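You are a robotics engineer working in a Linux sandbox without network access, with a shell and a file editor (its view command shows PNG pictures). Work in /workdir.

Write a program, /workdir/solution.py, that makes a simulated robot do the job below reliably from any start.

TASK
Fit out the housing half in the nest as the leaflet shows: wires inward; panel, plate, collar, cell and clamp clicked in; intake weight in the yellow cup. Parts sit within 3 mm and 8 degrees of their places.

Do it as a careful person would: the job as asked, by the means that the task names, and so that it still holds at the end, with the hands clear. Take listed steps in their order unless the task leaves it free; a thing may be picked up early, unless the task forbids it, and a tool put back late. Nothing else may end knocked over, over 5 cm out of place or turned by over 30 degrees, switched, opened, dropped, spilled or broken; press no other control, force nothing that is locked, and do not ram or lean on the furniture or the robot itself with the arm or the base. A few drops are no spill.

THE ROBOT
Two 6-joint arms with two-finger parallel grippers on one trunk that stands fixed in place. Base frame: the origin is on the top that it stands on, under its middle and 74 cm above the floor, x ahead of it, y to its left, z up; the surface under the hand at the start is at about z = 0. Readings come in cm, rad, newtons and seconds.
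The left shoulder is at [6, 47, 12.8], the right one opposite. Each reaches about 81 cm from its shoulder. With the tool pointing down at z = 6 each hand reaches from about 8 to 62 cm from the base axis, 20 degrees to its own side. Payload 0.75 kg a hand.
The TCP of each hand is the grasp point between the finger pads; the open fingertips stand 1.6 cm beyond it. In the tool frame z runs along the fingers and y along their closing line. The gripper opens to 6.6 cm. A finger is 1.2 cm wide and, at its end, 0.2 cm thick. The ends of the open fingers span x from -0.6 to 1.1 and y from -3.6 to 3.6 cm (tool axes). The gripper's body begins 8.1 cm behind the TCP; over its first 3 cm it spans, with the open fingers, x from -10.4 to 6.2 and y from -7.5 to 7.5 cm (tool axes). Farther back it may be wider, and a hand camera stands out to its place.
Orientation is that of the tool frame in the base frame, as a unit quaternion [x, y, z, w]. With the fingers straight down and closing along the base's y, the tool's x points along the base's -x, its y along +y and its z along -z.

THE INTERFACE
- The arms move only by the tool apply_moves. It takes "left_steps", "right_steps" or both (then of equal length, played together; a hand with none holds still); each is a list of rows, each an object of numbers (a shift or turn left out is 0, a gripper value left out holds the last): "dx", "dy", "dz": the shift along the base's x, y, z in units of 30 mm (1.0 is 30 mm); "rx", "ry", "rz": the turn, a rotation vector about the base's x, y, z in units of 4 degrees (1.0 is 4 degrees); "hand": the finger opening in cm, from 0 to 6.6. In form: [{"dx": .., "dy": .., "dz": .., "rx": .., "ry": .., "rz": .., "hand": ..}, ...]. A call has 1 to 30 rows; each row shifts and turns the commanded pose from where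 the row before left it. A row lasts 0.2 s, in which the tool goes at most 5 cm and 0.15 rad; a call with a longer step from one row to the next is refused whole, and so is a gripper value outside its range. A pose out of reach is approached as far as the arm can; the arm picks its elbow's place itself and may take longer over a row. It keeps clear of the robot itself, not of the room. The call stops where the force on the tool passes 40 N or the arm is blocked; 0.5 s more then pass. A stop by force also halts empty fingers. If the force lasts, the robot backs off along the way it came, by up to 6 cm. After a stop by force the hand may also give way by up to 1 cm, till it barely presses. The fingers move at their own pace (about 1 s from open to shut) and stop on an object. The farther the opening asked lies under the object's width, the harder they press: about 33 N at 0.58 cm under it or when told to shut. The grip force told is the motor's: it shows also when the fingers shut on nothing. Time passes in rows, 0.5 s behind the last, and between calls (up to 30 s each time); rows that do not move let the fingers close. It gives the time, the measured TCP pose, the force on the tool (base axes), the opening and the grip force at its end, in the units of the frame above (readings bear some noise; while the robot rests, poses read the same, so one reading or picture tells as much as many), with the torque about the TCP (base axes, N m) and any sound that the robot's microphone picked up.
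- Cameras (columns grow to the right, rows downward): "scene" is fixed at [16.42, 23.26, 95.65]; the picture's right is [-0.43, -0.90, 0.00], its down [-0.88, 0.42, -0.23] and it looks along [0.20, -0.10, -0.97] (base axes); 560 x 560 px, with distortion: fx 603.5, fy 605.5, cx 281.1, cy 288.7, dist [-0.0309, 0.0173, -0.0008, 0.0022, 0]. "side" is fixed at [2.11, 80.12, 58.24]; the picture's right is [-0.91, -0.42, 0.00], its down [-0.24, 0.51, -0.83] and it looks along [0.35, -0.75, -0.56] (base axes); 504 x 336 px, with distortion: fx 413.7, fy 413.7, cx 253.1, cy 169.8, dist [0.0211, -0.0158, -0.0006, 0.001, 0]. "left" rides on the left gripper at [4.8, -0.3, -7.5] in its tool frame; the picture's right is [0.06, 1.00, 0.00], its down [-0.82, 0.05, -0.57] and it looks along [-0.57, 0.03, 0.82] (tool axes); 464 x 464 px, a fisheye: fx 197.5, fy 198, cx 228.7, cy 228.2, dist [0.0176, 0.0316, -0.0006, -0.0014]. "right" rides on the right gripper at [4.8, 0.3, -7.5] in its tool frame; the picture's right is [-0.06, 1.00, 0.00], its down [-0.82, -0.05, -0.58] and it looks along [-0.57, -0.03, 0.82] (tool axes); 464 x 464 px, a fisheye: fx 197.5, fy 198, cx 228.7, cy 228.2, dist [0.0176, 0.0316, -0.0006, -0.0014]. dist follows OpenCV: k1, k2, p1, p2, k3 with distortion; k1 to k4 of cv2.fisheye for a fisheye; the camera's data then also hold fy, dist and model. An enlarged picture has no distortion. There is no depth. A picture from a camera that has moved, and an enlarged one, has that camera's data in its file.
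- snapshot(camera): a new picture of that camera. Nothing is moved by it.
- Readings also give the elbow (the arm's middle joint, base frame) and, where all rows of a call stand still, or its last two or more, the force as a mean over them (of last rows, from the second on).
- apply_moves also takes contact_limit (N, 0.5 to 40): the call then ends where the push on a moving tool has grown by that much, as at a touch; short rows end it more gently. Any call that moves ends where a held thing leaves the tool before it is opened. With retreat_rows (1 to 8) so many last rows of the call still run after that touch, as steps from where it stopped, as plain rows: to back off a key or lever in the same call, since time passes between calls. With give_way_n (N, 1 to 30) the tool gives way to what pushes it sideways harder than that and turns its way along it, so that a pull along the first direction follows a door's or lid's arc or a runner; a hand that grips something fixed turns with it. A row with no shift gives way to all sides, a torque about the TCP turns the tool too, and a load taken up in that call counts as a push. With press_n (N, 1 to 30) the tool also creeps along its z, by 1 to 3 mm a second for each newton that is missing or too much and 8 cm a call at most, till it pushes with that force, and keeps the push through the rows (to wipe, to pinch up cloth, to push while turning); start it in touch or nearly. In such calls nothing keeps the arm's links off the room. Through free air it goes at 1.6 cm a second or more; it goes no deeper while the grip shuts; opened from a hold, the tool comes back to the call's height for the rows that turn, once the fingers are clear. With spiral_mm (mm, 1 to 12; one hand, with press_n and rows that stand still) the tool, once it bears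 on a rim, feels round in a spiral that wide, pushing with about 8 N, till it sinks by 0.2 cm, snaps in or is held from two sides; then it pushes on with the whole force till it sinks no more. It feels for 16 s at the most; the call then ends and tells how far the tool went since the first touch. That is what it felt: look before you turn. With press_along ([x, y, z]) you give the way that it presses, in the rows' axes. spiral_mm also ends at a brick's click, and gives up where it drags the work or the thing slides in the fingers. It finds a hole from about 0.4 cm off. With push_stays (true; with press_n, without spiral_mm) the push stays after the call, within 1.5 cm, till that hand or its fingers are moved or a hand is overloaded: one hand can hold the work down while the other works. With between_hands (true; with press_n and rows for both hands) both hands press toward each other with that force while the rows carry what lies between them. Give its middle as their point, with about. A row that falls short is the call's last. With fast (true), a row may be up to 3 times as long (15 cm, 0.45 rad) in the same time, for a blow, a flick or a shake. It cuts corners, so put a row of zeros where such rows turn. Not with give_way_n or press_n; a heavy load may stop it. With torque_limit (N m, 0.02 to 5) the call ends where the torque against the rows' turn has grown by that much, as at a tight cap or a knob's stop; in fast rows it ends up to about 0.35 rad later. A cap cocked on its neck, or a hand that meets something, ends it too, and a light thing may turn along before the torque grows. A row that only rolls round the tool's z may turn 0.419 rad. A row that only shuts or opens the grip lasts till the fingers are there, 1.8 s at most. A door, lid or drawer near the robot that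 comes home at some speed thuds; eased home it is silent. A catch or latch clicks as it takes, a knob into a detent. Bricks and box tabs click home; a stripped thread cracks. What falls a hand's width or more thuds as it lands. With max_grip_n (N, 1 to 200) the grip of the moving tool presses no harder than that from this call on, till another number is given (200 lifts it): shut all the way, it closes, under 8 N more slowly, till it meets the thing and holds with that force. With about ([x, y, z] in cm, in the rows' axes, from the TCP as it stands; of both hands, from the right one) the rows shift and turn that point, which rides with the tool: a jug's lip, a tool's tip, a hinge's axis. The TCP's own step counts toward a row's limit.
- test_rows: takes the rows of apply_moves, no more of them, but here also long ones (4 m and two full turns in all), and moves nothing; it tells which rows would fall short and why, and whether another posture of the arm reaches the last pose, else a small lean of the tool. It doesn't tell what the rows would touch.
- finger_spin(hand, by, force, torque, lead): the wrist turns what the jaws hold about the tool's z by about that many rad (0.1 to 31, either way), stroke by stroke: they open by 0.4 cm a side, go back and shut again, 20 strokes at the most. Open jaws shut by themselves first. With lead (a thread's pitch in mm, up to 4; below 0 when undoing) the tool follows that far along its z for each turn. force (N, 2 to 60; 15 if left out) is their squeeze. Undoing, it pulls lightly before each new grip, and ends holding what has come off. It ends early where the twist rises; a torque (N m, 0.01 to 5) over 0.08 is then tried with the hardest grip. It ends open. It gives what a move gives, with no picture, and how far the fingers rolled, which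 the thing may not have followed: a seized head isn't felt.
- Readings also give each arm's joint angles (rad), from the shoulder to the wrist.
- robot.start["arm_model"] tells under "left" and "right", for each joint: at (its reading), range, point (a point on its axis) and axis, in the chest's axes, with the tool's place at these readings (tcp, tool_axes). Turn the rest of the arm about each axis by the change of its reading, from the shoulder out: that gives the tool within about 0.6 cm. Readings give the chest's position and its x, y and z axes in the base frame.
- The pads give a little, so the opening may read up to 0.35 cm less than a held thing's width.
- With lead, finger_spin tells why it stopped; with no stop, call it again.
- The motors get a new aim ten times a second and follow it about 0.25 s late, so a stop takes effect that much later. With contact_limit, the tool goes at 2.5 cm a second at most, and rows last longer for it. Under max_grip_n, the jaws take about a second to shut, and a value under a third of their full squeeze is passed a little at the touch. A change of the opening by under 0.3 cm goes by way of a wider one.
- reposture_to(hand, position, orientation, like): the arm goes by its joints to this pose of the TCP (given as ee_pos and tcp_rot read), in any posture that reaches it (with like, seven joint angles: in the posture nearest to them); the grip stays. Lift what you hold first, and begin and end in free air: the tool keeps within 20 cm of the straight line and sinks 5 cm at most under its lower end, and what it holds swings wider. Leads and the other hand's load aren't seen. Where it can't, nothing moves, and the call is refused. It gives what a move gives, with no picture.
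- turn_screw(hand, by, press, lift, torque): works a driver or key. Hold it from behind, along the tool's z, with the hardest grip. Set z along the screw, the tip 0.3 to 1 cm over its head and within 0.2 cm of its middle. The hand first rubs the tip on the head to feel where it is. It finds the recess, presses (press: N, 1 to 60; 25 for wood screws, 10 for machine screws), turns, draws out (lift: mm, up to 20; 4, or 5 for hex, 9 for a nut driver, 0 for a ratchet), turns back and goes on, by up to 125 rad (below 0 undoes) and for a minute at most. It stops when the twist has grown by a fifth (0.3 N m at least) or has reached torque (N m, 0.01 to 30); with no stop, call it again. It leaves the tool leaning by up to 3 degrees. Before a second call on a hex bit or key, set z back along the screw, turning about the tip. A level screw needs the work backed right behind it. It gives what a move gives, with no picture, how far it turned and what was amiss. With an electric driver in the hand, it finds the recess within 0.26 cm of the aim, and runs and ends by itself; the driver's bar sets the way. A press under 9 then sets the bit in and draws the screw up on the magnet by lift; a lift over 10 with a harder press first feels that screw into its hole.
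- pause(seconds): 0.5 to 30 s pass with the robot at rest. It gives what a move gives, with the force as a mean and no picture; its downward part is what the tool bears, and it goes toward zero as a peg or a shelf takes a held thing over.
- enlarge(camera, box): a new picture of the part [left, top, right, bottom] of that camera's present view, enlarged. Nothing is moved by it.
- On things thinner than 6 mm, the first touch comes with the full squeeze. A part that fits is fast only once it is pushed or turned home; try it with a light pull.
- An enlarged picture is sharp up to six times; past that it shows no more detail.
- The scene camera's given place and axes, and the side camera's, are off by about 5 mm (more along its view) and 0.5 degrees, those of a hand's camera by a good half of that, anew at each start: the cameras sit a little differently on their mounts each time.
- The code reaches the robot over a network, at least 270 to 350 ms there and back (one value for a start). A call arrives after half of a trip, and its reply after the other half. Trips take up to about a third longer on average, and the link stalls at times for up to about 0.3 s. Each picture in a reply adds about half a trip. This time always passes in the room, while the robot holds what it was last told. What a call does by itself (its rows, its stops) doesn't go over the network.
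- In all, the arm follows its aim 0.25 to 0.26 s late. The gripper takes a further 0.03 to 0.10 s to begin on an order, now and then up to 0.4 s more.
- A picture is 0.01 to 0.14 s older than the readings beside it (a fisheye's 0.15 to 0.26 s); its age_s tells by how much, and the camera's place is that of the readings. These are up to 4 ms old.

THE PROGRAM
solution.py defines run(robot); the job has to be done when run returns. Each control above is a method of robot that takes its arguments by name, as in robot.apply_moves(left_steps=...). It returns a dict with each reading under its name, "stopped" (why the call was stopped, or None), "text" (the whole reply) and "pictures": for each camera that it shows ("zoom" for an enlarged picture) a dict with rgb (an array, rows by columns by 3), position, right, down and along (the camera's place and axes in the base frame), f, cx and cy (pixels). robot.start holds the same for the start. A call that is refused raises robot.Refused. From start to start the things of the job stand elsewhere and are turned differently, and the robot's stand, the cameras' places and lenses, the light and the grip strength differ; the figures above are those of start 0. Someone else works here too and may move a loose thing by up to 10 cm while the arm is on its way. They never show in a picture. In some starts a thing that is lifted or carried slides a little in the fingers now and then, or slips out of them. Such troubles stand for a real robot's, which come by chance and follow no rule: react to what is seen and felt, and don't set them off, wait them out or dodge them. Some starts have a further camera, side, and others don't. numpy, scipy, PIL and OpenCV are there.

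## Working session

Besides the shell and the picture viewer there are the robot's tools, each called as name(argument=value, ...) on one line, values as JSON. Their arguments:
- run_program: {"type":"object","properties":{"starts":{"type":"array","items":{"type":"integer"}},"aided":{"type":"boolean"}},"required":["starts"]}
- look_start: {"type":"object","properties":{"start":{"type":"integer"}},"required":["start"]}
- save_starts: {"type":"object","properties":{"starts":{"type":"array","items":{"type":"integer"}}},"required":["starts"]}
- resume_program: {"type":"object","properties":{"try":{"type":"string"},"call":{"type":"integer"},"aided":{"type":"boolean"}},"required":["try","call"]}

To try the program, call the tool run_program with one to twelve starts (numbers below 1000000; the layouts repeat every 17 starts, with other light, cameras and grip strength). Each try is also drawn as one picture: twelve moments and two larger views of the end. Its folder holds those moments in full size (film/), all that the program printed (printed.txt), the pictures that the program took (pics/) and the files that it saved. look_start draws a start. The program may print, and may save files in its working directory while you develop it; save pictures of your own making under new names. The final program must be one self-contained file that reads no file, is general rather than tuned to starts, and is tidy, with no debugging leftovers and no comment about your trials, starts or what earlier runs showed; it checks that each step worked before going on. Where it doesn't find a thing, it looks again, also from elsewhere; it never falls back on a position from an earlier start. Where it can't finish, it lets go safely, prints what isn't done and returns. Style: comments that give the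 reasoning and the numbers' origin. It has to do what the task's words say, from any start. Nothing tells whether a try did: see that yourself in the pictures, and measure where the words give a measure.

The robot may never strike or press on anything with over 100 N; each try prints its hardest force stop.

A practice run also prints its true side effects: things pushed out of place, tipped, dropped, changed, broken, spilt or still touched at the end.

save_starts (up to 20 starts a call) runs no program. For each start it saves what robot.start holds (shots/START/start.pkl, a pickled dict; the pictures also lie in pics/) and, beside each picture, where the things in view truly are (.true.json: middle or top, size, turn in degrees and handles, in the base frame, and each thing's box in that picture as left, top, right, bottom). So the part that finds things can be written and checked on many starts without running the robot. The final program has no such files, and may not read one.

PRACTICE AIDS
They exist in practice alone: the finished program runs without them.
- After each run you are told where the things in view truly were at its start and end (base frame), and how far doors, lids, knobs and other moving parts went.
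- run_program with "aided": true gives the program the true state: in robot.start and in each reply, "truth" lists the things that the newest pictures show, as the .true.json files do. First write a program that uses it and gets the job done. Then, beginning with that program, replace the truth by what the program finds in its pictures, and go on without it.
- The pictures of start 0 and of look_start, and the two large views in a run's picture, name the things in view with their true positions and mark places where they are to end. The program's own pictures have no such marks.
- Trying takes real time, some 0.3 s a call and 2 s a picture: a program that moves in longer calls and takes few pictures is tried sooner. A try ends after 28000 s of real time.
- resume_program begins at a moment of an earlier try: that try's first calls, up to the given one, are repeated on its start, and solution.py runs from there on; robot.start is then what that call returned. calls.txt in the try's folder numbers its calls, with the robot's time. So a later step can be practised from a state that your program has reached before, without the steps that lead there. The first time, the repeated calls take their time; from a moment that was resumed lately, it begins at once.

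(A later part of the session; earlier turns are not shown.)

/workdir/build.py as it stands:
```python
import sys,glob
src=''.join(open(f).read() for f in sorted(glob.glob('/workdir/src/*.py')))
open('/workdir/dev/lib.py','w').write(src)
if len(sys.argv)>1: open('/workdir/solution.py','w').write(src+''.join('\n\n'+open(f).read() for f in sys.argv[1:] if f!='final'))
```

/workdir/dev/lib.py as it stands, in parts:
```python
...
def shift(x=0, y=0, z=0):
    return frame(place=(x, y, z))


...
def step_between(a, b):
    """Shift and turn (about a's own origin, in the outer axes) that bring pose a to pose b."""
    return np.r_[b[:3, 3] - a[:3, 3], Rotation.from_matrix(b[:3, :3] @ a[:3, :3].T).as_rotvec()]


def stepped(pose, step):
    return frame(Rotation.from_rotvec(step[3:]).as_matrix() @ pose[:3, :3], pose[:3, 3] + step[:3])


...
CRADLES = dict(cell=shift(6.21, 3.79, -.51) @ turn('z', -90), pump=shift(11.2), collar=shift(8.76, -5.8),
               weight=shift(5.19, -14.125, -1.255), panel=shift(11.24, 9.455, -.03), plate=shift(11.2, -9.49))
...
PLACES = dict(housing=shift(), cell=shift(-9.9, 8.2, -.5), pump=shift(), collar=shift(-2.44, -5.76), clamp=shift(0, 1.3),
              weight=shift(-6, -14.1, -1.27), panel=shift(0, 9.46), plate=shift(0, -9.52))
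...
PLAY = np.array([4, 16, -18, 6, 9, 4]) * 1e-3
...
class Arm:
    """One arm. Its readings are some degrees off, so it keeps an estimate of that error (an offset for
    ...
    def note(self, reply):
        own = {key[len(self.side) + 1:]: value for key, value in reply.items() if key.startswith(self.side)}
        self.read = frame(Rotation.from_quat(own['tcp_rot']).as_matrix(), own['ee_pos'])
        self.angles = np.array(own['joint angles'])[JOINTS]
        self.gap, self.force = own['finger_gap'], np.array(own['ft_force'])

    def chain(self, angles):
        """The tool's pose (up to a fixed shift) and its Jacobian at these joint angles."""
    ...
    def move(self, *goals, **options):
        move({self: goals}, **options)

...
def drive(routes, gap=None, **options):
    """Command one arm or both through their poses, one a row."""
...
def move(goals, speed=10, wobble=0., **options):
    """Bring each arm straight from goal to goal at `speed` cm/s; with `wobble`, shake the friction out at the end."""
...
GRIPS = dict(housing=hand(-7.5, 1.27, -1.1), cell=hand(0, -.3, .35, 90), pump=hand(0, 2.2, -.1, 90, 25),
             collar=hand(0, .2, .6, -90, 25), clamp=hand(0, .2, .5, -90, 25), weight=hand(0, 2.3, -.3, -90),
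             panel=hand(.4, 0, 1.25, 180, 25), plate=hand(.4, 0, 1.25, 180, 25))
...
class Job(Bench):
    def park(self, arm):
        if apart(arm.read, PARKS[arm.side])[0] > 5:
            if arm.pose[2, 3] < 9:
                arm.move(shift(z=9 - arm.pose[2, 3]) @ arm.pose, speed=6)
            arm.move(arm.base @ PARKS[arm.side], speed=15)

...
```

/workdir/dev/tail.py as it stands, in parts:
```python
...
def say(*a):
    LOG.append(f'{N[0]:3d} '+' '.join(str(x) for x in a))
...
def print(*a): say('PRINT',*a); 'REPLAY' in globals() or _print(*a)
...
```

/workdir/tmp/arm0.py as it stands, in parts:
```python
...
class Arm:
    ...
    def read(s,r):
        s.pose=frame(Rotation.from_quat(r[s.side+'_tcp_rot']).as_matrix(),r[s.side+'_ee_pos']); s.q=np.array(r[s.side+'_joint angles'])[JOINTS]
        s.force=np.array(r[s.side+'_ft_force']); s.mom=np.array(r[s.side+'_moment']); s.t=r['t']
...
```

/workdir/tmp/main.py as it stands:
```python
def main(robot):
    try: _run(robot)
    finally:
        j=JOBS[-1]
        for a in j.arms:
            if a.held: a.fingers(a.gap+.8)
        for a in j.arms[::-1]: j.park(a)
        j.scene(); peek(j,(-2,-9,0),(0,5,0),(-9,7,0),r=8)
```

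```bash
cd /workdir && ./L 55 | cut -c1-220 | head -150
```

```text
 58 settle 4 [-0.1 0.12 -0.17]
 59 fit 27 v1 housing 0.90/296 [0.13 0.01 0 0.05 0.08 0.88] | nest 0.74/72 [0 -0.09 -0.01 0.13 0.05 0.17]
 60 fit 28 v2 housing 0.93/517 [0.12 0.02 0 -0.15 -0.03 0.93] | cell 1.00/187 [-10.11 8.18 1.18 0.53 0.24 1] | nest 0.84/124 [0 0.01 0.02 -0.14 -0.05 -0.05]
 64 settle 4 [-0.11 0.07 -0.04]
 66 TEXT None heard: snap
 66 press 8 True off [0.05 0.01 -0.14] F [5.6 -10.5 -1]
 67 fingers left 5.69 -> 5.68 tip [-9.87 7.71 0.02 0.16 0.57 90.93]
 69 fit 29 v1 housing 0.85/304 [0.14 -0.03 0.02 0.3 0.34 0.96] | nest 0.82/110 [0.02 0.07 -0.06 0.03 0.13 0.01]
 72 fit 30 v1 housing 0.53/126 [0.09 -0.09 0 0.11 0.07 0.78] | nest 0.74/46 [-0.02 -0.05 -0.09 0.26 0.59 0.21]
 72 fit 31 v1 housing 0.54/127 [0.09 -0.1 0 0.13 0.08 0.76] | nest 0.74/46 [-0.03 -0.05 -0.09 0.26 0.57 0.21]
 73 fit 32 v2 housing 0.54/127 [0.09 -0.11 0 0.11 0.07 0.74] | pump 0.67/154 [11.22 0.04 0.01 -0.02 0 0.44] | nest 0.73/45 [0 0 -0.01 0.07 0.01 -0.02]
 75 settle 2 [0 -0.05 0.06]
 76 fit 33 v1 housing 0.56/124 [0.07 -0.1 0 0.06 0.04 0.7] | nest 0.85/50 [0 -0.02 0.02 0.11 -0.03 -0.07]
 76 fit 34 v1 housing 0.55/120 [0.03 -0.11 0 0.06 -0.01 0.51] | nest 0.86/50 [-0.01 -0.02 0.02 0.11 -0.09 -0.07]
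 77 fit 35 v2 housing 0.56/123 [0.08 -0.1 0 0.05 0.05 0.67] | pump 0.62/150 [11.17 0.06 0.01 -0.03 0.02 -0.6] | nest 0.85/50 [-0.01 0.01 -0.01 0.01 -0.01 0.03]
 79 fingers left 0 -> 2.26 tip [11.28 2.49 0 0.01 25.11 89.79]
 82 fit 36 v1 housing 0.64/117 [0.07 -0.02 0 0.09 0.04 0.88] | nest 0.92/100 [0.41 0.43 0.31 -0.08 -0.14 -0.01]
 83 fit 37 v2 housing 0.64/117 [0.03 0.04 0 0.06 0.01 0.73] | collar 1.00/187 [8.72 -5.82 -0.02 -0.01 -0.08 0.28] | nest 0.90/123 [0.08 -0.03 -0.01 0.06 0.16 0.21]
 87 settle 4 [-0.15 0.02 0.15]
 88 fit 38 v1 housing 0.63/116 [0.06 0.01 0 0.03 0.05 0.84] | nest 0.89/93 [-0.07 0.02 0.01 -0.07 -0.09 -0.06]
 89 fit 39 v2 housing 0.64/116 [0.03 0.03 0 0.03 0.04 0.75] | collar 1.00/180 [8.71 -5.83 -0.02 0 -0.1 0.52] | nest 0.88/98 [0.04 -0.03 -0.01 0.02 0.09 0.08]
 93 settle 4 [-0.01 -0.01 -0.5]
 95 fingers right 0 -> 0.08 tip [8.91 -5.6 1.39 0.23 25.68 -89.51]
 95 PRINT seat_pump the fingers missed the collar
 96 fingers left 0 -> 2.26 tip [11.18 2.41 0.06 0.01 25.27 89.78]
 97 fingers right 0 -> 0.08 tip [8.91 -5.6 1.4 0.23 25.68 -89.51]
 98 fingers right 2.58 -> 2.64 tip [8.94 -5.65 1.37 0.27 25.53 -89.34]
106 fit 40 v1 housing 0.62/126 [0.08 -0.01 0.01 0.14 0.13 1] | nest 0.73/86 [-0.16 0.08 -0.03 -0.06 -0.1 -0.26]
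107 fit 41 v2 housing 0.63/128 [0.03 0.04 0 0.08 0.1 0.69] | collar 1.00/188 [8.64 -5.77 -0.05 0.05 -0.68 0.74] | nest 0.74/88 [0.14 -0.04 0.06 0.02 0.12 0.31]
111 settle 4 [-0.01 0.05 0.31]
112 fit 42 v1 housing 0.62/115 [0.05 0.01 0 0.06 0.03 0.83] | nest 0.88/95 [-0.02 0.02 0 -0.1 -0.15 -0.09]
113 fit 43 v2 housing 0.63/116 [0.05 0.03 0 0.07 0.03 0.75] | collar 0.96/181 [8.64 -5.79 -0.1 0.63 -0.65 0.77] | nest 0.91/104 [0.03 -0.01 0.04 -0.06 -0.04 0.09]
116 settle 3 [0.01 0 0.1]
118 fingers right 0 -> 1.56 tip [8.65 -5.72 0.57 0.95 25.63 -88.99]
120 TEXT stopped in row 8 (left hand): the held thing left the tool; the commanded pose is now the measured one stopped in row 8 (left hand): the held thing left the tool; the commanded pose is now the measured one
120 PRINT seat_pump stopped in row 8 (left hand): the held thing left the tool; the commanded pose is now the measured one
121 fingers left 0 -> 0.0 tip [4.57 2.55 4.92 0.06 24.87 90.14]
122 fingers left 3.22 -> 3.19 tip [4.58 2.53 4.93 0.1 24.87 90.31]
124 fingers right 0 -> 1.56 tip [2.38 -5.75 5.34 0.45 24.93 -89.29]
130 fit 44 v1 housing 0.54/121 [0.07 -0.09 0.01 0.06 0.04 0.65] | nest 0.52/32 [0.01 -0.02 0 0 -0.02 0.08]
130 fit 45 v1 housing 0.47/98 [0.08 0.06 0.01 0.02 0.08 0.59] | nest 0.26/16 [-0.23 -0.76 -0.47 0.26 0.7 -1.45]
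130 fit 46 v1 housing 0.14/30 [-0.08 0.09 0 0.04 0 0.79] | nest 0.08/6 [-0.11 0.22 -0.29 0 0.82 -2.5]
130 fit 47 v1 housing 0.25/47 [0.05 -0.05 0 -0.03 0.01 0.88] | nest 0.23/15 [-0.09 0.12 -0.01 -0.82 2.8 1.39]
130 fit 48 v1 housing 0.54/121 [0.07 -0.09 0.01 0.06 0.04 0.65] | nest 0.52/32 [0.01 -0.02 0 0 -0.03 0.08]
130 fit 49 v1 housing 0.14/32 [-0.03 0.03 0 0 -0.02 1.02] | nest 0.00/0 [0.4 0.95 -0.71 1.11 -0.48 -0.17]
130 fit 50 v1 housing 0.54/122 [0.07 -0.12 0.01 0.09 0.06 0.59] | nest 0.50/30 [0 -0.03 0 0.02 -0.05 0.05]
131 fit 51 v2 housing 0.52/117 [0.07 -0.12 0.01 0.11 0.06 0.62] | pump 0.22/51 [11.14 0.13 -0.02 -9.23 -0.01 -0.18] | nest 0.50/30 [-0.02 0.01 -0.01 -0.03 0.01 -0.01]
131 fit 52 v2 housing 0.53/118 [0.07 -0.12 0.01 0.1 0.05 0.63] | pump 0.28/63 [11.63 1.06 -0.09 -4.09 1.66 -3.03] | nest 0.50/30 [-0.01 0 -0.01 0 0.01 -0.02]
131 PRINT seat_pump the pump is not where it should be
133 fingers right 0 -> 1.56 tip [2.33 -5.67 5.24 0.28 24.93 -89.33]
140 fit 53 v1 housing 0.52/117 [0.07 -0.14 0.01 0.05 0 0.71] | nest 0.47/29 [0.07 -0.02 0.04 0.18 -0.02 -0.18]
140 fit 54 v1 housing 0.47/101 [0.07 -0.03 0 0.05 0.05 0.43] | nest 0.19/13 [-0.12 -0.65 -0.53 0.21 1.02 -1.46]
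140 fit 55 v1 housing 0.23/52 [0.05 -0.06 0 0.07 0.11 0.69] | nest 0.12/12 [-0.1 0.19 -0.37 1 0.44 -2.75]
140 fit 56 v1 housing 0.18/32 [0.06 -0.13 0 0.03 0.01 0.78] | nest 0.33/22 [-0.74 -0.42 0.38 1.43 1.23 2.17]
140 fit 57 v1 housing 0.52/117 [0.07 -0.14 0.01 0.05 0 0.71] | nest 0.47/29 [0.07 -0.02 0.04 0.18 -0.02 -0.18]
140 fit 58 v1 housing 0.14/30 [0.07 -0.04 0 0.03 0.04 0.35] | nest 0.02/3 [0.69 0.95 -1.11 1.04 -0.06 -2.53]
140 fit 59 v1 housing 0.51/116 [0.06 -0.14 0.01 0.04 0 0.71] | nest 0.45/28 [0.07 -0.03 0.05 0.2 -0.02 -0.19]
141 fit 60 v2 housing 0.53/118 [0.06 -0.14 0 0.06 0.01 0.74] | pump 0.22/50 [11.1 0.15 -0.03 -10.12 -0.02 0.02] | nest 0.48/30 [-0.01 0.02 0.02 -0.08 0.02 -0.01]
141 fit 61 v2 housing 0.52/116 [0.06 -0.14 0.01 0.05 0 0.73] | pump 0.29/67 [11.55 1.18 0.02 -1.01 -0.53 -0.65] | nest 0.47/29 [-0.01 0.01 0.03 -0.03 0.01 -0.02]
141 PRINT seat_pump the pump is not where it should be
142 fingers right 2.36 -> 2.39 tip [2.36 -5.67 5.09 0.49 24.77 -89.12]
```

```bash
cd /workdir && cat > tmp/jl.py <<'E'
import pickle,sys,numpy as np,glob
np.set_printoptions(precision=1,suppress=True,linewidth=200)
d=sorted(glob.glob('/workdir/runs/'+sys.argv[1]+'*'))[-1]
C=pickle.load(open(d+'/calls.pkl','rb'))
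side=sys.argv[2]; a,b=int(sys.argv[3]),int(sys.argv[4])
for i in range(a,b):
    n,kw,r=C[i]
    if n!='apply_moves' or side+'_steps' not in kw: continue
    S=kw[side+'_steps']
    tot=np.array([sum(s.get(k,0) for s in S) for k in('dx','dy','dz','rx','ry','rz')])*[30,30,30,4,4,4]
    print(i,len(S),'cmd mm',tot,'pos',np.array(r[side+'_ee_pos'])*10,'q',np.array(r[side+'_joint angles'])[[0,1,3,4,5,6]]*1000,'F',np.array(r[side+'_ft_force']),r[side+'_finger_gap'],r[side+'_gripper_force'],r['t'])
E
python3 tmp/jl.py 021 right 78 122; python3 tmp/jl.py 021 left 70 122; cat runs/021*/printed.txt | tail -30
```

```text
80 12 cmd mm [ 212.8  245.1 -108.4   20.5   18.5  -88. ] pos [435.5 -90.  189. ] q [ 684.  436. 1140.  304. 1311. 2206.] F [-11.9 -10.1  -4.6] 6.6 0.1 254.3
81 28 cmd mm [   0.8  120.2 -109.8    0.1   -0.2    0. ] pos [436.1  33.5  70.4] q [ 853.  880.  752.  260. 1216. 2363.] F [-5.2 -5.3 -3.3] 3.08 0.1 260.7
84 19 cmd mm [ 5.9  5.7 -6.9  1.7 -0.1  1. ] pos [443.8  39.6  68.7] q [ 843.  911.  705.  286. 1208. 2330.] F [10.1  8.6  3.1] 3.08 0.0 267.2
85 19 cmd mm [-1.8 -0.4 -5.2 -0.1  0.3 -0.1] pos [440.1  38.3  56.8] q [ 845.  911.  745.  293. 1183. 2323.] F [ -9.2 -10.2  -4.1] 3.08 0.0 271.8
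86 19 cmd mm [ 1.9  0.9  6.7  0.4 -0.3 -0.1] pos [443.9  39.6  63.2] q [ 841.  909.  730.  291. 1183. 2325.] F [11.1 12.9  0. ] 3.08 0.1 276.5
87 19 cmd mm [-1.9 -0.4  0.4 -0.4  0.2  0.2] pos [440.6  39.4  65.1] q [ 846.  908.  723.  288. 1203. 2334.] F [ 8.2 10.1 -1. ] 3.08 0.0 281.1
90 19 cmd mm [ 1.  -0.3 -1.5  0.1 -0.2  0.3] pos [442.3  39.4  65.8] q [ 843.  906.  726.  290. 1194. 2323.] F [ 1.8  2.1 -0.5] 3.08 0.0 287.8
91 19 cmd mm [-0.7 -0.3 -2.2 -0.3  0.3  0. ] pos [441.9  39.5  67. ] q [ 845.  911.  710.  288. 1210. 2325.] F [7.7 7.9 2.9] 3.08 0.0 292.4
92 19 cmd mm [-0.3 -0.4 -3.4  0.1  0.2 -0.1] pos [440.7  37.5  57.1] q [ 843.  915.  737.  293. 1194. 2318.] F [ -9.8 -10.1  -4.2] 3.08 0.1 297.0
93 19 cmd mm [ 0.9  1.6  6.5  0.5 -0.4 -0.2] pos [441.5  39.   58.6] q [ 845.  911.  738.  291. 1183. 2327.] F [ 5.1  6.4 -1.8] 3.08 0.0 301.6
94 20 cmd mm [  0.    0.1 -10.    0.1  -0.1   0.4] pos [441.7  39.6  54.8] q [ 843.  911.  754.  300. 1164. 2307.] F [-10.8 -12.8  -3.4] 3.08 0.1 306.5
95 2 cmd mm [0. 0. 0. 0. 0. 0.] pos [443.5  39.2  56.3] q [ 840.  909.  754.  302. 1161. 2307.] F [5.7 6.6 0.9] 0.08 32.5 308.1
97 2 cmd mm [0. 0. 0. 0. 0. 0.] pos [443.5  39.2  56.4] q [ 840.  908.  754.  302. 1161. 2307.] F [5.5 4.  0.1] 0.08 33.4 310.5
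98 2 cmd mm [0. 0. 0. 0. 0. 0.] pos [443.8  38.8  56.2] q [ 840.  908.  756.  298. 1161. 2307.] F [8.4 8.1 1.5] 2.64 0.1 312.3
99 6 cmd mm [ 2.5 -0.7 51.4  0.1 -0.1 -0.2] pos [444.4  39.9 114.1] q [ 840.  913.  553.  281. 1344. 2363.] F [-18.8 -20.1  -4.5] 2.64 0.1 314.3
100 5 cmd mm [  -2.9 -119.8   82.    -0.6    0.4   -0.5] pos [445.8 -76.8 187.8] q [ 682.  492. 1059.  326. 1319. 2199.] F [16.1 13.3  3.4] 2.64 0.0 316.2
101 12 cmd mm [-212.7 -245.5  107.7  -20.4  -21.3   87.4] pos [ 235.3 -321.   312.1] q [ 693. -410. 1695.   14. 1820.  689.] F [5.3 3.4 6. ] 2.64 0.0 319.4
104 30 cmd mm [ 216.3  362.3 -212.9   20.6   20.5  -87.6] pos [445.   35.3  75.6] q [ 840.  906.  691.  276. 1237. 2340.] F [11.  12.1 -2.2] 3.14 0.0 327.2
105 14 cmd mm [-2.7  3.4 -4.4 -0.1  0.7  0.2] pos [443.3  38.8  78.7] q [ 845.  904.  684.  278. 1236. 2347.] F [ 1.4  2.  -1.7] 3.14 0.0 330.8
108 19 cmd mm [ -2.8   1.3 -15.4   0.2  -0.4   0.9] pos [439.2  39.1  64. ] q [ 848.  897.  745.  286. 1185. 2316.] F [ 0.9  0.7 -1.3] 3.14 0.0 337.5
109 19 cmd mm [ 1.4  1.  -0.7  0.1 -0.3 -0.2] pos [441.3  40.4  67.9] q [ 850.  899.  731.  279. 1189. 2321.] F [6.5 6.5 2.4] 3.14 0.1 342.1
110 19 cmd mm [-0.7 -0.3 -4.6 -0.1  0.4 -0. ] pos [439.6  39.6  57.4] q [ 848.  904.  756.  286. 1169. 2314.] F [-6.8 -7.1 -2.5] 3.14 0.1 346.7
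111 19 cmd mm [ 1.   0.5  5.9  0.1 -0.2  0. ] pos [440.5  40.6  66.4] q [ 848.  904.  728.  286. 1192. 2320.] F [-3.3 -4.1 -1.6] 3.14 0.0 351.4
114 19 cmd mm [ 0.1 -0.8 -3.3  0.2 -0.2 -0. ] pos [441.1  38.4  61.7] q [ 846.  892.  766.  286. 1164. 2313.] F [-0.2 -0.5 -0.5] 3.14 0.0 357.9
115 19 cmd mm [-0.4  1.4  1.4  0.3  0.   0.2] pos [440.4  41.6  61.8] q [ 848.  902.  747.  291. 1169. 2311.] F [16.  16.7  0.8] 3.14 0.0 362.5
116 19 cmd mm [ 0.3 -1.8  1.3 -0.  -0.1 -0.1] pos [440.8  39.8  64.1] q [ 846.  895.  756.  290. 1169. 2314.] F [ 0.7  1.1 -1.3] 3.14 0.1 367.2
117 21 cmd mm [ -0.2   0.  -15.9  -0.1  -0.1   0.3] pos [440.4  38.5  48.5] q [ 846.  895.  805.  295. 1119. 2293.] F [-5.8 -6.4 -2.7] 3.14 0.1 372.2
118 2 cmd mm [0. 0. 0. 0. 0. 0.] pos [440.6  38.6  48.9] q [ 846.  895.  805.  295. 1119. 2293.] F [-4.1 -4.5 -0.3] 1.56 33.3 373.6
119 6 cmd mm [ 0.6  0.2 51.5 -0.  -0.1 -0.3] pos [441.5  40.1  97.1] q [ 846.  895.  644.  278. 1278. 2342.] F [-3.5 -6.2 -3.9] 1.56 33.6 375.7
120 30 cmd mm [-109.7    0.4  -21.9   -0.5    0.7    0.5] pos [376.   38.6  96.2] q [ 939.  677. 1045.  260. 1086. 2391.] F [-12.2 -16.5  -3.3] 1.56 33.4 378.2
70 30 cmd mm [212.  -43.7 -24.8 -23.2  -1.   -0.9] pos [466.4 125.2  70. ] q [ 574.  506. 1445.  435.  955. 1922.] F [ 4.8 -3.1 -0.5] 3.77 0.0 228.5
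71 1 cmd mm [0. 0. 0. 0. 0. 0.] pos [466.4 125.2  70. ] q [ 574.  506. 1445.  435.  955. 1922.] F [ 4.8 -2.7 -0.1] 3.77 0.1 229.5
74 19 cmd mm [ -1.4   0.7 -10.7   0.3   0.4   0.2] pos [464.2 127.3  57.7] q [ 574.  518. 1468.  440.  932. 1920.] F [ 4.5 -2.5 -1. ] 3.77 0.1 237.0
75 19 cmd mm [ 0.8 -1.4  1.6 -0.1 -0.4 -0.3] pos [465.  125.4  59.9] q [ 578.  518. 1459.  438.  935. 1915.] F [ 5.8 -3.7  1.1] 3.77 0.2 241.6
78 21 cmd mm [ -0.2   0.6 -15.7   0.3   0.1  -0.7] pos [463.6 126.9  44.7] q [ 574.  538. 1480.  450.  908. 1883.] F [ 2.7 -1.8 -0.8] 3.77 0.0 249.4
79 2 cmd mm [0. 0. 0. 0. 0. 0.] pos [465.7 128.4  45.2] q [ 571.  538. 1480.  454.  906. 1880.] F [ 0.5 -0.4  0.3] 2.26 32.9 251.0
96 2 cmd mm [0. 0. 0. 0. 0. 0.] pos [464.7 127.7  45.8] q [ 571.  536. 1478.  456.  908. 1878.] F [0.3 0.7 0.7] 2.26 32.8 309.3
119 6 cmd mm [ 1.   0.7 50.8 -0.3 -0.   0.3] pos [464.5 128.   84.2] q [ 571.  496. 1407.  419. 1028. 1944.] F [ 3.2 -2.  -8.3] 2.26 32.9 375.7
120 30 cmd mm [-111.9   -0.2  -21.6   -0.1    0.     0.8] pos [397.6 128.4  94.9] q [ 658.  300. 1686.  421.  899. 1995.] F [-9.   6.3 -0.7] 0.0 25.5 378.2
121 2 cmd mm [0. 0. 0. 0. 0. 0.] pos [398.4 128.5  94.9] q [ 656.  302. 1684.  421.  899. 1995.] F [-9.2  7.  -0.5] 0.0 26.1 379.4
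seat_pump the fingers missed the collar
seat_pump stopped in row 8 (left hand): the held thing left the tool; the commanded pose is now the measured one
seat_pump the pump is not where it should be
seat_pump the pump is not where it should be
```

```bash
cd /workdir && cat dev/replay.py | head -60; cat > tmp/res.py <<'E'
import pickle,sys,numpy as np,glob
sys.path.insert(0,'/workdir/dev')
from lib import *
np.set_printoptions(precision=0,suppress=True,linewidth=200)
class Rb: pass
def residuals(d,side):
    C=pickle.load(open(d+'/calls.pkl','rb'))
    rb=Rb(); rb.start=C[0][2]
    for p in rb.start['pictures'].values(): p['rgb']=np.zeros((4,4,3))
    A=Arm(rb,side); aim=A.read.copy(); out=[]
    for i,(n,kw,r) in enumerate(C):
        if n!='apply_moves' or isinstance(r,str): continue
        A.note(r)
        S=kw.get(side+'_steps')
        if S is None: continue
        aims=[]
        for s in S:
            aim=stepped(aim,np.r_[[3*s.get(k,0) for k in('dx','dy','dz')],np.radians([4*s.get(k,0) for k in('rx','ry','rz')])]); aims.append(aim)
        if r['stopped'] or 'out of reach' in r['text']: aim=A.read.copy(); continue
        J=A.chain(A.angles)[1]
        res=np.linalg.solve(J,step_between(A.read,aim))*1000
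        amp=np.abs([np.linalg.solve(J,step_between(a,aim))*1000 for a in aims[-18:]]).max(0)
        out.append((i,len(S),A.angles.copy(),res,amp,step_between(A.read,aim)[:3]*10))
    return out
if __name__=='__main__':
    d=sorted(glob.glob('/workdir/runs/'+sys.argv[1]+'*'))[-1]
    for i,n,q,res,amp,mm in residuals(d,sys.argv[2]):
        if int(sys.argv[3])<=i<=int(sys.argv[4]): print(i,n,q*1000,'res',res,'amp',amp,'mm',mm)
E
python3 build.py dev/tail.py tmp/main.py; python3 tmp/res.py 021 right 0 120;  python3 tmp/res.py 021 left 0 80
```

```text
"""replay.py run_folder [--new] fit_ids... : replays a run offline (with the code it used, or the present solution.py) and draws fits"""
import sys; sys.path.insert(0,'/workdir/dev')
from util import *
def replay(run,new=False,upto=None):
    calls=pickle.load(open(run+'/calls.pkl','rb'))
    g={'__name__':'sol','REPLAY':1}; exec(compile(open('/workdir/solution.py' if new else run+'/solution.py').read(),'sol','exec'),g)
    files=sorted((f for f in glob.glob(run+'/pics/*.png') if '/000_' not in f),key=lambda f:int(f.split('/')[-1].split('_')[0]))
    pc=[i for i,c in enumerate(calls) if i and not isinstance(c[2],str) and c[2]['pictures']]; where=dict(zip(pc,files)); g['WHERE']=where
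    def fill(i,r):
        r=dict(r); r['pictures']={k:dict(p) for k,p in r['pictures'].items()}
        for k,p in r['pictures'].items(): p['rgb']=cv2.imread(where[i] if i else f'{run}/pics/000_{k}.png')[:,:,::-1].copy()
        return r
    class Refused(Exception): pass
    class Stop(BaseException): pass
    class R:
        replay=True; start=fill(0,calls[0][2])
        def __getattr__(s,name):
            if name=='Refused': return Refused
            def call(**kw):
                g['N'][0]+=1; i=g['N'][0]
                if i>=len(calls) or calls[i][0]!=name or (upto is not None and len(g['FITS'])>upto): raise Stop
                if isinstance(calls[i][2],str): raise Refused(calls[i][2])
                return fill(i,calls[i][2])
            return call
    try: g['run'](R())
    except Stop: pass
    return g
def draw(g,ids,S=1):
    ims=[]
    for i in ids:
        if i[0]=='c':
            im=cv2.imread(g['WHERE'][int(i[1:])])[::-1,::-1,::-1].copy(); cv2.putText(im,i,(4,14),0,.5,(255,255,0),1); ims.append(im); continue
        i,_,k=str(i).partition('.'); n,name,views,things,hiders=g['FITS'][int(i)]
        for v in (views if not k else [views[int(k)]]):
            im=cv2.resize(v.rgb,None,fx=S,fy=S,interpolation=cv2.INTER_CUBIC); e=g['edges_of'](v,things,hiders,4)
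            for u in (v.project(e.points)+.5)*S-.5: cv2.circle(im,(int(round(u[0]*16)),int(round(u[1]*16))),16,(255,0,255),-1,cv2.LINE_AA,4)
            im=im[::-1,::-1].copy(); cv2.putText(im,f'{i} {name} c{n}',(4,14),0,.5,(255,255,0),1); ims.append(im)
    montage('/workdir/tmp/m.png',ims,min(3,len(ims)),520)
if __name__=='__main__':
    a=sys.argv[2:]; new='--new' in a; ids=[x for x in a if x[0]!='-']
    run=sys.argv[1].rstrip('/'); run=sorted(glob.glob('/workdir/runs/*'))[-1] if run=='.' else sorted(glob.glob(f'/workdir/runs/{run}*'))[0]
    g=replay(run,new,max([int(x.split('.')[0]) for x in ids if x[0]!='c']+[-1]) if ids else None)
    if ids: draw(g,ids,2)
    if '--log' in a: print('\n'.join(g['LOG']))
1 10 [ 737. -424. 1735.    7. 1813.  738.] res [ 8. -3. 27. -7. -7.  4.] amp [637. 614. 363.  17. 241. 627.] mm [-2. -1. -7.]
5 30 [1185.  653. 1002.   -2. 1497. 1182.] res [ -3.   4. -27.   3.  13.  -3.] amp [ 21. 140.  99.   9.  42.  21.] mm [2. 3. 6.]
6 3 [1185.  653. 1002.   -2. 1494. 1183.] res [ -2.   8. -32.   2.  19.  -1.] amp [1. 3. 3. 1. 1. 1.] mm [2. 3. 6.]
7 2 [1185.  651. 1002.   -2. 1494. 1183.] res [ -2.   8. -32.   2.  19.  -1.] amp [0. 0. 0. 0. 0. 0.] mm [2. 3. 5.]
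11 2 [1185.  651.  970.   -3. 1534. 1182.] res [ -3.   7. -38.   4.  19.  -2.] amp [ 0.  0. 20.  0. 21.  0.] mm [2. 4. 8.]
12 14 [ 723. -429. 1738.   -5. 1822.  719.] res [  4.  -4.  17. -11.  -2.   3.] amp [994. 617.  97.   4. 707. 998.] mm [-1. -2. -4.]
80 12 [ 684.  436. 1140.  304. 1311. 2206.] res [ -2.  20. -29.  31.  -3. -13.] amp [  84.  875.  989.   60.  315. 1513.] mm [3. 8. 2.]
81 28 [ 853.  880.  752.  260. 1216. 2363.] res [ -7.   1. -28.  27.   2. -18.] amp [ 5. 21. 25.  8. 12.  5.] mm [ 3.  5. 11.]
84 19 [ 843.  911.  705.  286. 1208. 2330.] res [ -5.  -1.  -6.  31. -13. -20.] amp [ 5. 21. 24.  8. 12.  6.] mm [1. 4. 5.]
85 19 [ 845.  911.  745.  293. 1183. 2323.] res [ -7.  -3. -24.  30.  -2. -17.] amp [ 4. 18. 20.  7. 10.  4.] mm [ 3.  5. 12.]
86 19 [ 841.  909.  730.  291. 1183. 2325.] res [ -4.  -2. -29.  27.   8. -13.] amp [ 4. 16. 18.  6.  9.  4.] mm [ 1.  5. 13.]
87 19 [ 846.  908.  723.  288. 1203. 2334.] res [ -6.  -1. -25.  28.   0. -18.] amp [ 4. 16. 18.  6.  9.  4.] mm [ 3.  5. 11.]
90 19 [ 843.  906.  726.  290. 1194. 2323.] res [ -6.   4. -28.  29.   5. -17.] amp [ 5. 21. 24.  8. 12.  5.] mm [2. 4. 9.]
91 19 [ 845.  911.  710.  288. 1210. 2325.] res [ -7.   3. -15.  32.  -6. -19.] amp [ 4. 18. 20.  7. 10.  4.] mm [2. 4. 5.]
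92 19 [ 843.  915.  737.  293. 1194. 2318.] res [ -6.  -3. -23.  31.  -3. -15.] amp [ 4. 16. 18.  6.  9.  4.] mm [ 3.  6. 12.]
93 19 [ 845.  911.  738.  291. 1183. 2327.] res [ -6.  -4. -36.  31.  11. -18.] amp [ 4. 16. 18.  6.  9.  4.] mm [ 3.  6. 17.]
94 20 [ 843.  911.  754.  300. 1164. 2307.] res [ -6.   3. -32.  28.   6. -18.] amp [ 4. 16. 18.  6.  9.  4.] mm [ 3.  5. 11.]
95 2 [ 840.  909.  754.  302. 1161. 2307.] res [ -2.   3. -28.  25.   6. -17.] amp [0. 0. 0. 0. 0. 0.] mm [1. 6. 9.]
97 2 [ 840.  908.  754.  302. 1161. 2307.] res [ -2.   4. -28.  25.   6. -17.] amp [0. 0. 0. 0. 0. 0.] mm [1. 6. 9.]
98 2 [ 840.  908.  756.  298. 1161. 2307.] res [ -2.   1. -24.  27.   2. -15.] amp [0. 0. 0. 0. 0. 0.] mm [1. 6. 9.]
99 6 [ 840.  913.  553.  281. 1344. 2363.] res [ -7.  13. -24.  28.  -6. -13.] amp [  3.  46. 232.  12. 177.  52.] mm [3. 4. 3.]
100 5 [ 682.  492. 1059.  326. 1319. 2199.] res [ -7. -14.  -4.  30.   5. -16.] amp [146. 256. 201.  29. 106. 115.] mm [-2.  1. 11.]
101 12 [ 693. -410. 1695.   14. 1820.  689.] res [17. -3. 22. -8.  0.  7.] amp [ 156.  854.  315.  435.  503. 1360.] mm [-4. -0. -6.]
104 30 [ 840.  906.  691.  276. 1237. 2340.] res [ -4. -10. -29.  26.   1. -12.] amp [  61. 1050. 1591.   50.  294.  918.] mm [ 3.  6. 18.]
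105 14 [ 845.  904.  684.  278. 1236. 2347.] res [ -5.   7. -38.  31.   9. -15.] amp [ 4. 15. 17.  6.  9.  4.] mm [ 2.  6. 10.]
108 19 [ 848.  897.  745.  286. 1185. 2316.] res [ -4.   9. -39.  29.   4. -14.] amp [ 5. 21. 24.  8. 12.  5.] mm [ 3.  7. 10.]
109 19 [ 850.  899.  731.  279. 1189. 2321.] res [ -5.  13. -33.  33.  -1. -16.] amp [ 4. 18. 20.  7. 10.  4.] mm [2. 7. 5.]
110 19 [ 848.  904.  756.  286. 1169. 2314.] res [ -5.  11. -47.  30.  11. -13.] amp [ 4. 16. 18.  6.  9.  4.] mm [ 3.  7. 11.]
111 19 [ 848.  904.  728.  286. 1192. 2320.] res [ -5.  13. -43.  27.   5. -11.] amp [ 4. 16. 18.  6.  9.  4.] mm [3. 7. 8.]
114 19 [ 846.  892.  766.  286. 1164. 2313.] res [ -4.  13. -44.  33.   5. -15.] amp [ 5. 21. 24.  8. 12.  5.] mm [3. 8. 9.]
115 19 [ 848.  902.  747.  291. 1169. 2311.] res [ -6.   4. -32.  32.   0. -16.] amp [ 4. 18. 20.  7. 10.  5.] mm [ 3.  6. 11.]
116 19 [ 846.  895.  756.  290. 1169. 2314.] res [ -5.   6. -33.  31.   0. -19.] amp [ 4. 16. 18.  6.  9.  4.] mm [ 3.  6. 10.]
117 21 [ 846.  895.  805.  295. 1119. 2293.] res [ -4.  11. -42.  31.   6. -19.] amp [ 4. 16. 17.  6.  9.  4.] mm [ 3.  8. 10.]
118 2 [ 846.  895.  805.  295. 1119. 2293.] res [ -5.  12. -43.  34.   8. -22.] amp [0. 0. 0. 0. 0. 0.] mm [3. 8. 9.]
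119 6 [ 846.  895.  644.  278. 1278. 2342.] res [ -4.   5. -40.  25.   3.  -7.] amp [  1.  10. 163.  16. 144.  48.] mm [ 3.  6. 12.]
2 16 [-1040.  -492.  1808.     7.  1861. -1737.] res [ 18. -13.  11.  -8. -33.  14.] amp [1625.  975.  722.   73.  230. 2297.] mm [ 3.  2. -1.]
13 30 [1091.  309. 1569.   -7. 1276. 1087.] res [  1.  -4. -18.   3.   6.   6.] amp [173. 730. 608.  13. 233. 304.] mm [ 1. -4.  7.]
14 11 [1091.  309. 1559.   -3. 1281. 1089.] res [  4.   8. -21.   3.   7.   6.] amp [ 3. 13. 14.  5.  7.  3.] mm [ 0. -5.  2.]
15 2 [1091.  309. 1559.   -3. 1281. 1089.] res [  4.   8. -20.   3.   7.   6.] amp [0. 0. 0. 0. 0. 0.] mm [ 0. -5.  2.]
19 3 [1089.  291. 1440.   -3. 1433. 1089.] res [  6. -11. -21.   2.   9.   6.] amp [  1.  19.  86.   1. 105.   0.] mm [-1. -4. 11.]
20 30 [ 415.  -24. 2009.  -19. 1068.  538.] res [ 10.  13. -10.  -5.  -2.  15.] amp [ 58.  47.  61.   9. 113.  49.] mm [ 2. -4. -1.]
21 4 [ 415.  -24. 2009.  -19. 1068.  538.] res [ 9.  7. -5. -7. -4. 13.] amp [1. 3. 3. 1. 1. 1.] mm [ 1. -3. -1.]
23 22 [ 424.   80. 2107.  -24.  881.  548.] res [ 7.  9. -7. -9. -6. 17.] amp [ 5. 21. 23.  8. 12.  5.] mm [ 2. -2. -1.]
25 23 [ 422.  138. 2136.  -30.  796.  548.] res [ 11.  10.  -9. -12.  -4.  25.] amp [ 4. 16. 18.  6.  9.  4.] mm [ 2. -3. -1.]
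26 2 [ 422.  138. 2136.  -30.  796.  543.] res [ 11.  10.  -9. -13.  -4.  31.] amp [0. 0. 0. 0. 0. 0.] mm [ 2. -3. -1.]
27 8 [ 421.   10. 2039.  -26. 1037.  538.] res [ 11.  -1. -16.  -9.  -4.  18.] amp [  0. 100. 112.   2. 212.   9.] mm [ 5. -5.  5.]
28 30 [1045.  318. 1709.  -10. 1084. 1033.] res [  2.  15. -23.   3.   7.   3.] amp [176. 228. 237.  24.  78. 120.] mm [ 2. -5. -0.]
29 12 [1040.  316. 1724.  -12. 1077. 1028.] res [  2.   2. -21.  -2.   7.   5.] amp [ 3. 13. 15.  5.  7.  3.] mm [ 2. -5.  5.]
31 19 [1033.  309. 1726.   -5. 1065.  976.] res [  5.   6. -19.  -2.   5.   8.] amp [ 5. 21. 23.  8. 12.  5.] mm [ 1. -5.  3.]
32 19 [1037.  314. 1724.   -3. 1063.  974.] res [  5.   6. -19.  -2.   6.  12.] amp [ 4. 18. 20.  7. 10.  4.] mm [ 1. -5.  3.]
34 19 [1040.  326. 1733.   -9. 1054.  984.] res [  3.   4. -19.  -0.  -0.   6.] amp [ 5. 21. 23.  8. 12.  5.] mm [ 2. -6.  3.]
35 19 [1035.  321. 1737.   -7. 1042.  976.] res [  7.   8. -22.  -0.   5.   7.] amp [ 4. 18. 20.  7. 10.  4.] mm [ 1. -7.  3.]
36 19 [1042.  328. 1733.   -7. 1045.  979.] res [  2.   4. -22.  -0.   6.   3.] amp [ 4. 16. 18.  6.  9.  4.] mm [ 2. -5.  4.]
37 19 [1037.  326. 1735.   -7. 1047.  974.] res [  3.   3. -22.   1.   5.   4.] amp [ 4. 16. 18.  6.  9.  4.] mm [ 2. -6.  5.]
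38 21 [1037.  344. 1751.   -5. 1002.  974.] res [  5.   7. -20.  -1.   7.   7.] amp [ 4. 16. 18.  6.  9.  4.] mm [ 1. -5.  2.]
39 2 [1037.  344. 1751.   -7. 1002.  976.] res [  5.   8. -21.   1.   9.   5.] amp [0. 0. 0. 0. 0. 0.] mm [ 1. -5.  2.]
40 24 [1037.  262. 1655.   -7. 1182.  976.] res [  6.   5. -14.  -3.   0.   9.] amp [ 5. 21. 23.  8. 12.  5.] mm [ 0. -4.  2.]
42 27 [ 770.  492. 1388.   -7. 1227.  752.] res [  6.   2. -24.  -3.  10.  10.] amp [ 5. 21. 23.  8. 12.  5.] mm [ 2. -5.  6.]
45 19 [ 763.  511. 1396.    5. 1197.  738.] res [  7.  -1. -18.  -8.   4.  14.] amp [ 5. 21. 24.  8. 12.  5.] mm [ 2. -5.  6.]
48 21 [ 764.  524. 1424.   -5. 1148.  742.] res [  5.   3. -18.  -4.  11.  14.] amp [ 4. 16. 18.  6.  9.  4.] mm [ 1. -4.  4.]
49 2 [ 764.  524. 1424.   -3. 1148.  738.] res [  5.   3. -19.  -4.  11.  16.] amp [0. 0. 0. 0. 0. 0.] mm [ 1. -4.  4.]
50 5 [ 763.  501. 1361.   -3. 1258.  737.] res [  8. -21. -20.  -3.   9.  16.] amp [ 0. 34. 55.  0. 89.  1.] mm [ 2. -6. 16.]
51 30 [1009.   72. 1962.  -23. 1094. 2588.] res [ -2.  -3.  -3.  14. -13.  -4.] amp [ 171.  201.  262.   30.   46. 1060.] mm [ 0. -4.  2.]
52 20 [1012.   87. 1990.  -26. 1049. 2594.] res [ -4.   3.  -5.  14. -19.  -4.] amp [ 5. 21. 24.  8. 12.  5.] mm [ 2. -5.  0.]
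55 19 [1007.   99. 2009.  -10.  988. 2583.] res [ -6.   2.  -7.  15. -16. -12.] amp [ 5. 21. 23.  8. 12.  5.] mm [ 2. -5.  1.]
56 19 [1007.   93. 2011.  -14.  990. 2581.] res [ -9.   9. -11.  22. -16. -18.] amp [ 4. 18. 20.  7. 10.  4.] mm [ 3. -6. -0.]
57 19 [1000.  101. 2004.   -3.  990. 2571.] res [ -4.   7. -10.  18. -14. -11.] amp [ 4. 16. 18.  6.  9.  4.] mm [ 2. -6.  0.]
58 19 [1005.   99. 2011.   -9.  990. 2578.] res [ -5.   5. -14.  16. -14. -13.] amp [ 4. 16. 18.  6.  9.  4.] mm [ 3. -7.  2.]
61 19 [1005.  108. 2009.   -7.  969. 2574.] res [ -8.   5.  -6.  20. -16. -18.] amp [ 5. 21. 23.  8. 12.  5.] mm [ 2. -4. -0.]
62 19 [1002.  112. 2019.   -5.  970. 2567.] res [ -7.   2. -10.  19. -17. -14.] amp [ 4. 18. 20.  7. 10.  4.] mm [ 3. -6.  2.]
63 19 [1002.  105. 2014.   -5.  965. 2573.] res [ -6.   7.  -7.  18. -15. -12.] amp [ 4. 16. 18.  6.  9.  4.] mm [ 2. -5. -0.]
64 19 [1004.  108. 2018.   -5.  970. 2574.] res [ -8.   7. -10.  19. -17. -17.] amp [ 4. 16. 18.  6.  9.  4.] mm [ 3. -6.  0.]
65 20 [1004.  119. 2025.   -7.  949. 2569.] res [ -9.   6. -10.  21. -15. -14.] amp [ 4. 16. 18.  6.  9.  4.] mm [ 3. -5.  1.]
66 14 [1002.  134. 2033.   -5.  927. 2571.] res [ -8.   1.  -9.  22. -13. -12.] amp [ 3. 20. 18.  5. 25.  4.] mm [ 3. -5.  2.]
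67 2 [1000.  134. 2033.   -2.  927. 2566.] res [ -6.   2. -10.  17. -12.  -8.] amp [0. 0. 0. 0. 0. 0.] mm [ 3. -5.  2.]
68 23 [1000.   51. 1950.    0. 1093. 2564.] res [ -7.   5.  -5.  16. -19.  -6.] amp [ 4. 16. 18.  6.  9.  4.] mm [ 2. -5. -0.]
70 30 [ 574.  506. 1445.  435.  955. 1922.] res [ -2.  -3.  -7.  23.  -1. -11.] amp [ 5. 21. 24.  8. 12.  5.] mm [ 1. -4.  5.]
71 1 [ 574.  506. 1445.  435.  955. 1922.] res [ -2.  -3.  -7.  23.  -1. -11.] amp [0. 0. 0. 0. 0. 0.] mm [ 1. -4.  5.]
74 19 [ 574.  518. 1468.  440.  932. 1920.] res [  0.  -3. -12.  21.  -1. -14.] amp [ 5. 21. 23.  8. 12.  5.] mm [ 2. -5.  7.]
75 19 [ 578.  518. 1459.  438.  935. 1915.] res [ -0.  -3. -11.  20.  -3.  -7.] amp [ 4. 18. 20.  7. 10.  4.] mm [ 2. -5.  6.]
78 21 [ 574.  538. 1480.  450.  908. 1883.] res [  0.   2. -18.  19.   1. -10.] amp [ 4. 16. 18.  6.  9.  4.] mm [ 3. -6.  6.]
79 2 [ 571.  538. 1480.  454.  906. 1880.] res [  5.   2. -15.  18.  -1.  -8.] amp [0. 0. 0. 0. 0. 0.] mm [ 1. -7.  5.]
```

```bash
cd /workdir && cat > tmp/exp1.py <<'E'
def main(robot):
    j=Job(robot); L,R=j.arms; rng=np.random.default_rng(0)
    L.base=R.base=shift(-35.5,-10,-3)
    j.park(R); j.park(L); out={}
    up=shift(z=5)
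    for arm,tag,P in ((R,'Rcrad',up@CRADLES['collar']@GRIPS['collar']),(R,'Rseat',up@PLACES['collar']@GRIPS['collar']),
                      (L,'Lpanel',up@PLACES['panel']@GRIPS['panel']),(L,'Lplate',up@PLACES['plate']@GRIPS['plate']),(L,'Lplatecrad',up@CRADLES['plate']@GRIPS['plate'])):
        if arm is L and tag=='Lpanel': j.park(R)
        arm.sag=np.zeros(6)
        arm.move(shift(z=6)@P,P,speed=15)
        aim=arm.aim; J=arm.chain(arm.angles)[1]
        res=lambda: np.linalg.solve(J,step_between(arm.read,arm.aim))
        rs=[]
        for s in (1,-1,1,-1):
            a=stepped(aim,J@PLAY*3*s); drive({arm:[stepped(arm.aim,step_between(arm.aim,a)*k/3) for k in (1,2,3)]}); rs.append(res())
        band=(rs[0]+rs[2]-rs[1]-rs[3])/4; mid=np.mean(rs,0)
        say(tag,'band',(band*1e3).round(),'diff',((rs[0]-rs[2])*1e3).round(),((rs[1]-rs[3])*1e3).round(),'mid mm',(J@mid)[:3]*10)
        alt=lambda v,n:np.repeat(np.array(v)*(-1)**np.arange(len(v)),n)
        for name,H,sizes in (('A',PLAY,alt(np.linspace(1.3,0,9),2)),('B',band,alt(np.linspace(1.5,0,9),2)),
                             ('C',band,alt(np.r_[np.linspace(1.6,.6,11),0],2)),('D',band,alt(np.r_[np.linspace(1.5,.5,8),0],3))):
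            e=[]
            for rep in range(5):
                a=stepped(aim,np.r_[rng.normal(0,.5,3),rng.normal(0,.02,3)])
                drive({arm:[a,a,aim]+[stepped(aim,J@H*s) for s in sizes]}); e.append(step_between(arm.read,arm.aim)[:3]*10)
            say(tag,name,'mean',np.mean(e,0).round(1),'sd',np.std(e,0,ddof=1).round(1))
        arm.move(shift(z=6)@P,speed=15)
E
python3 build.py dev/tail.py tmp/exp1.py
```

```text
(no output)
```

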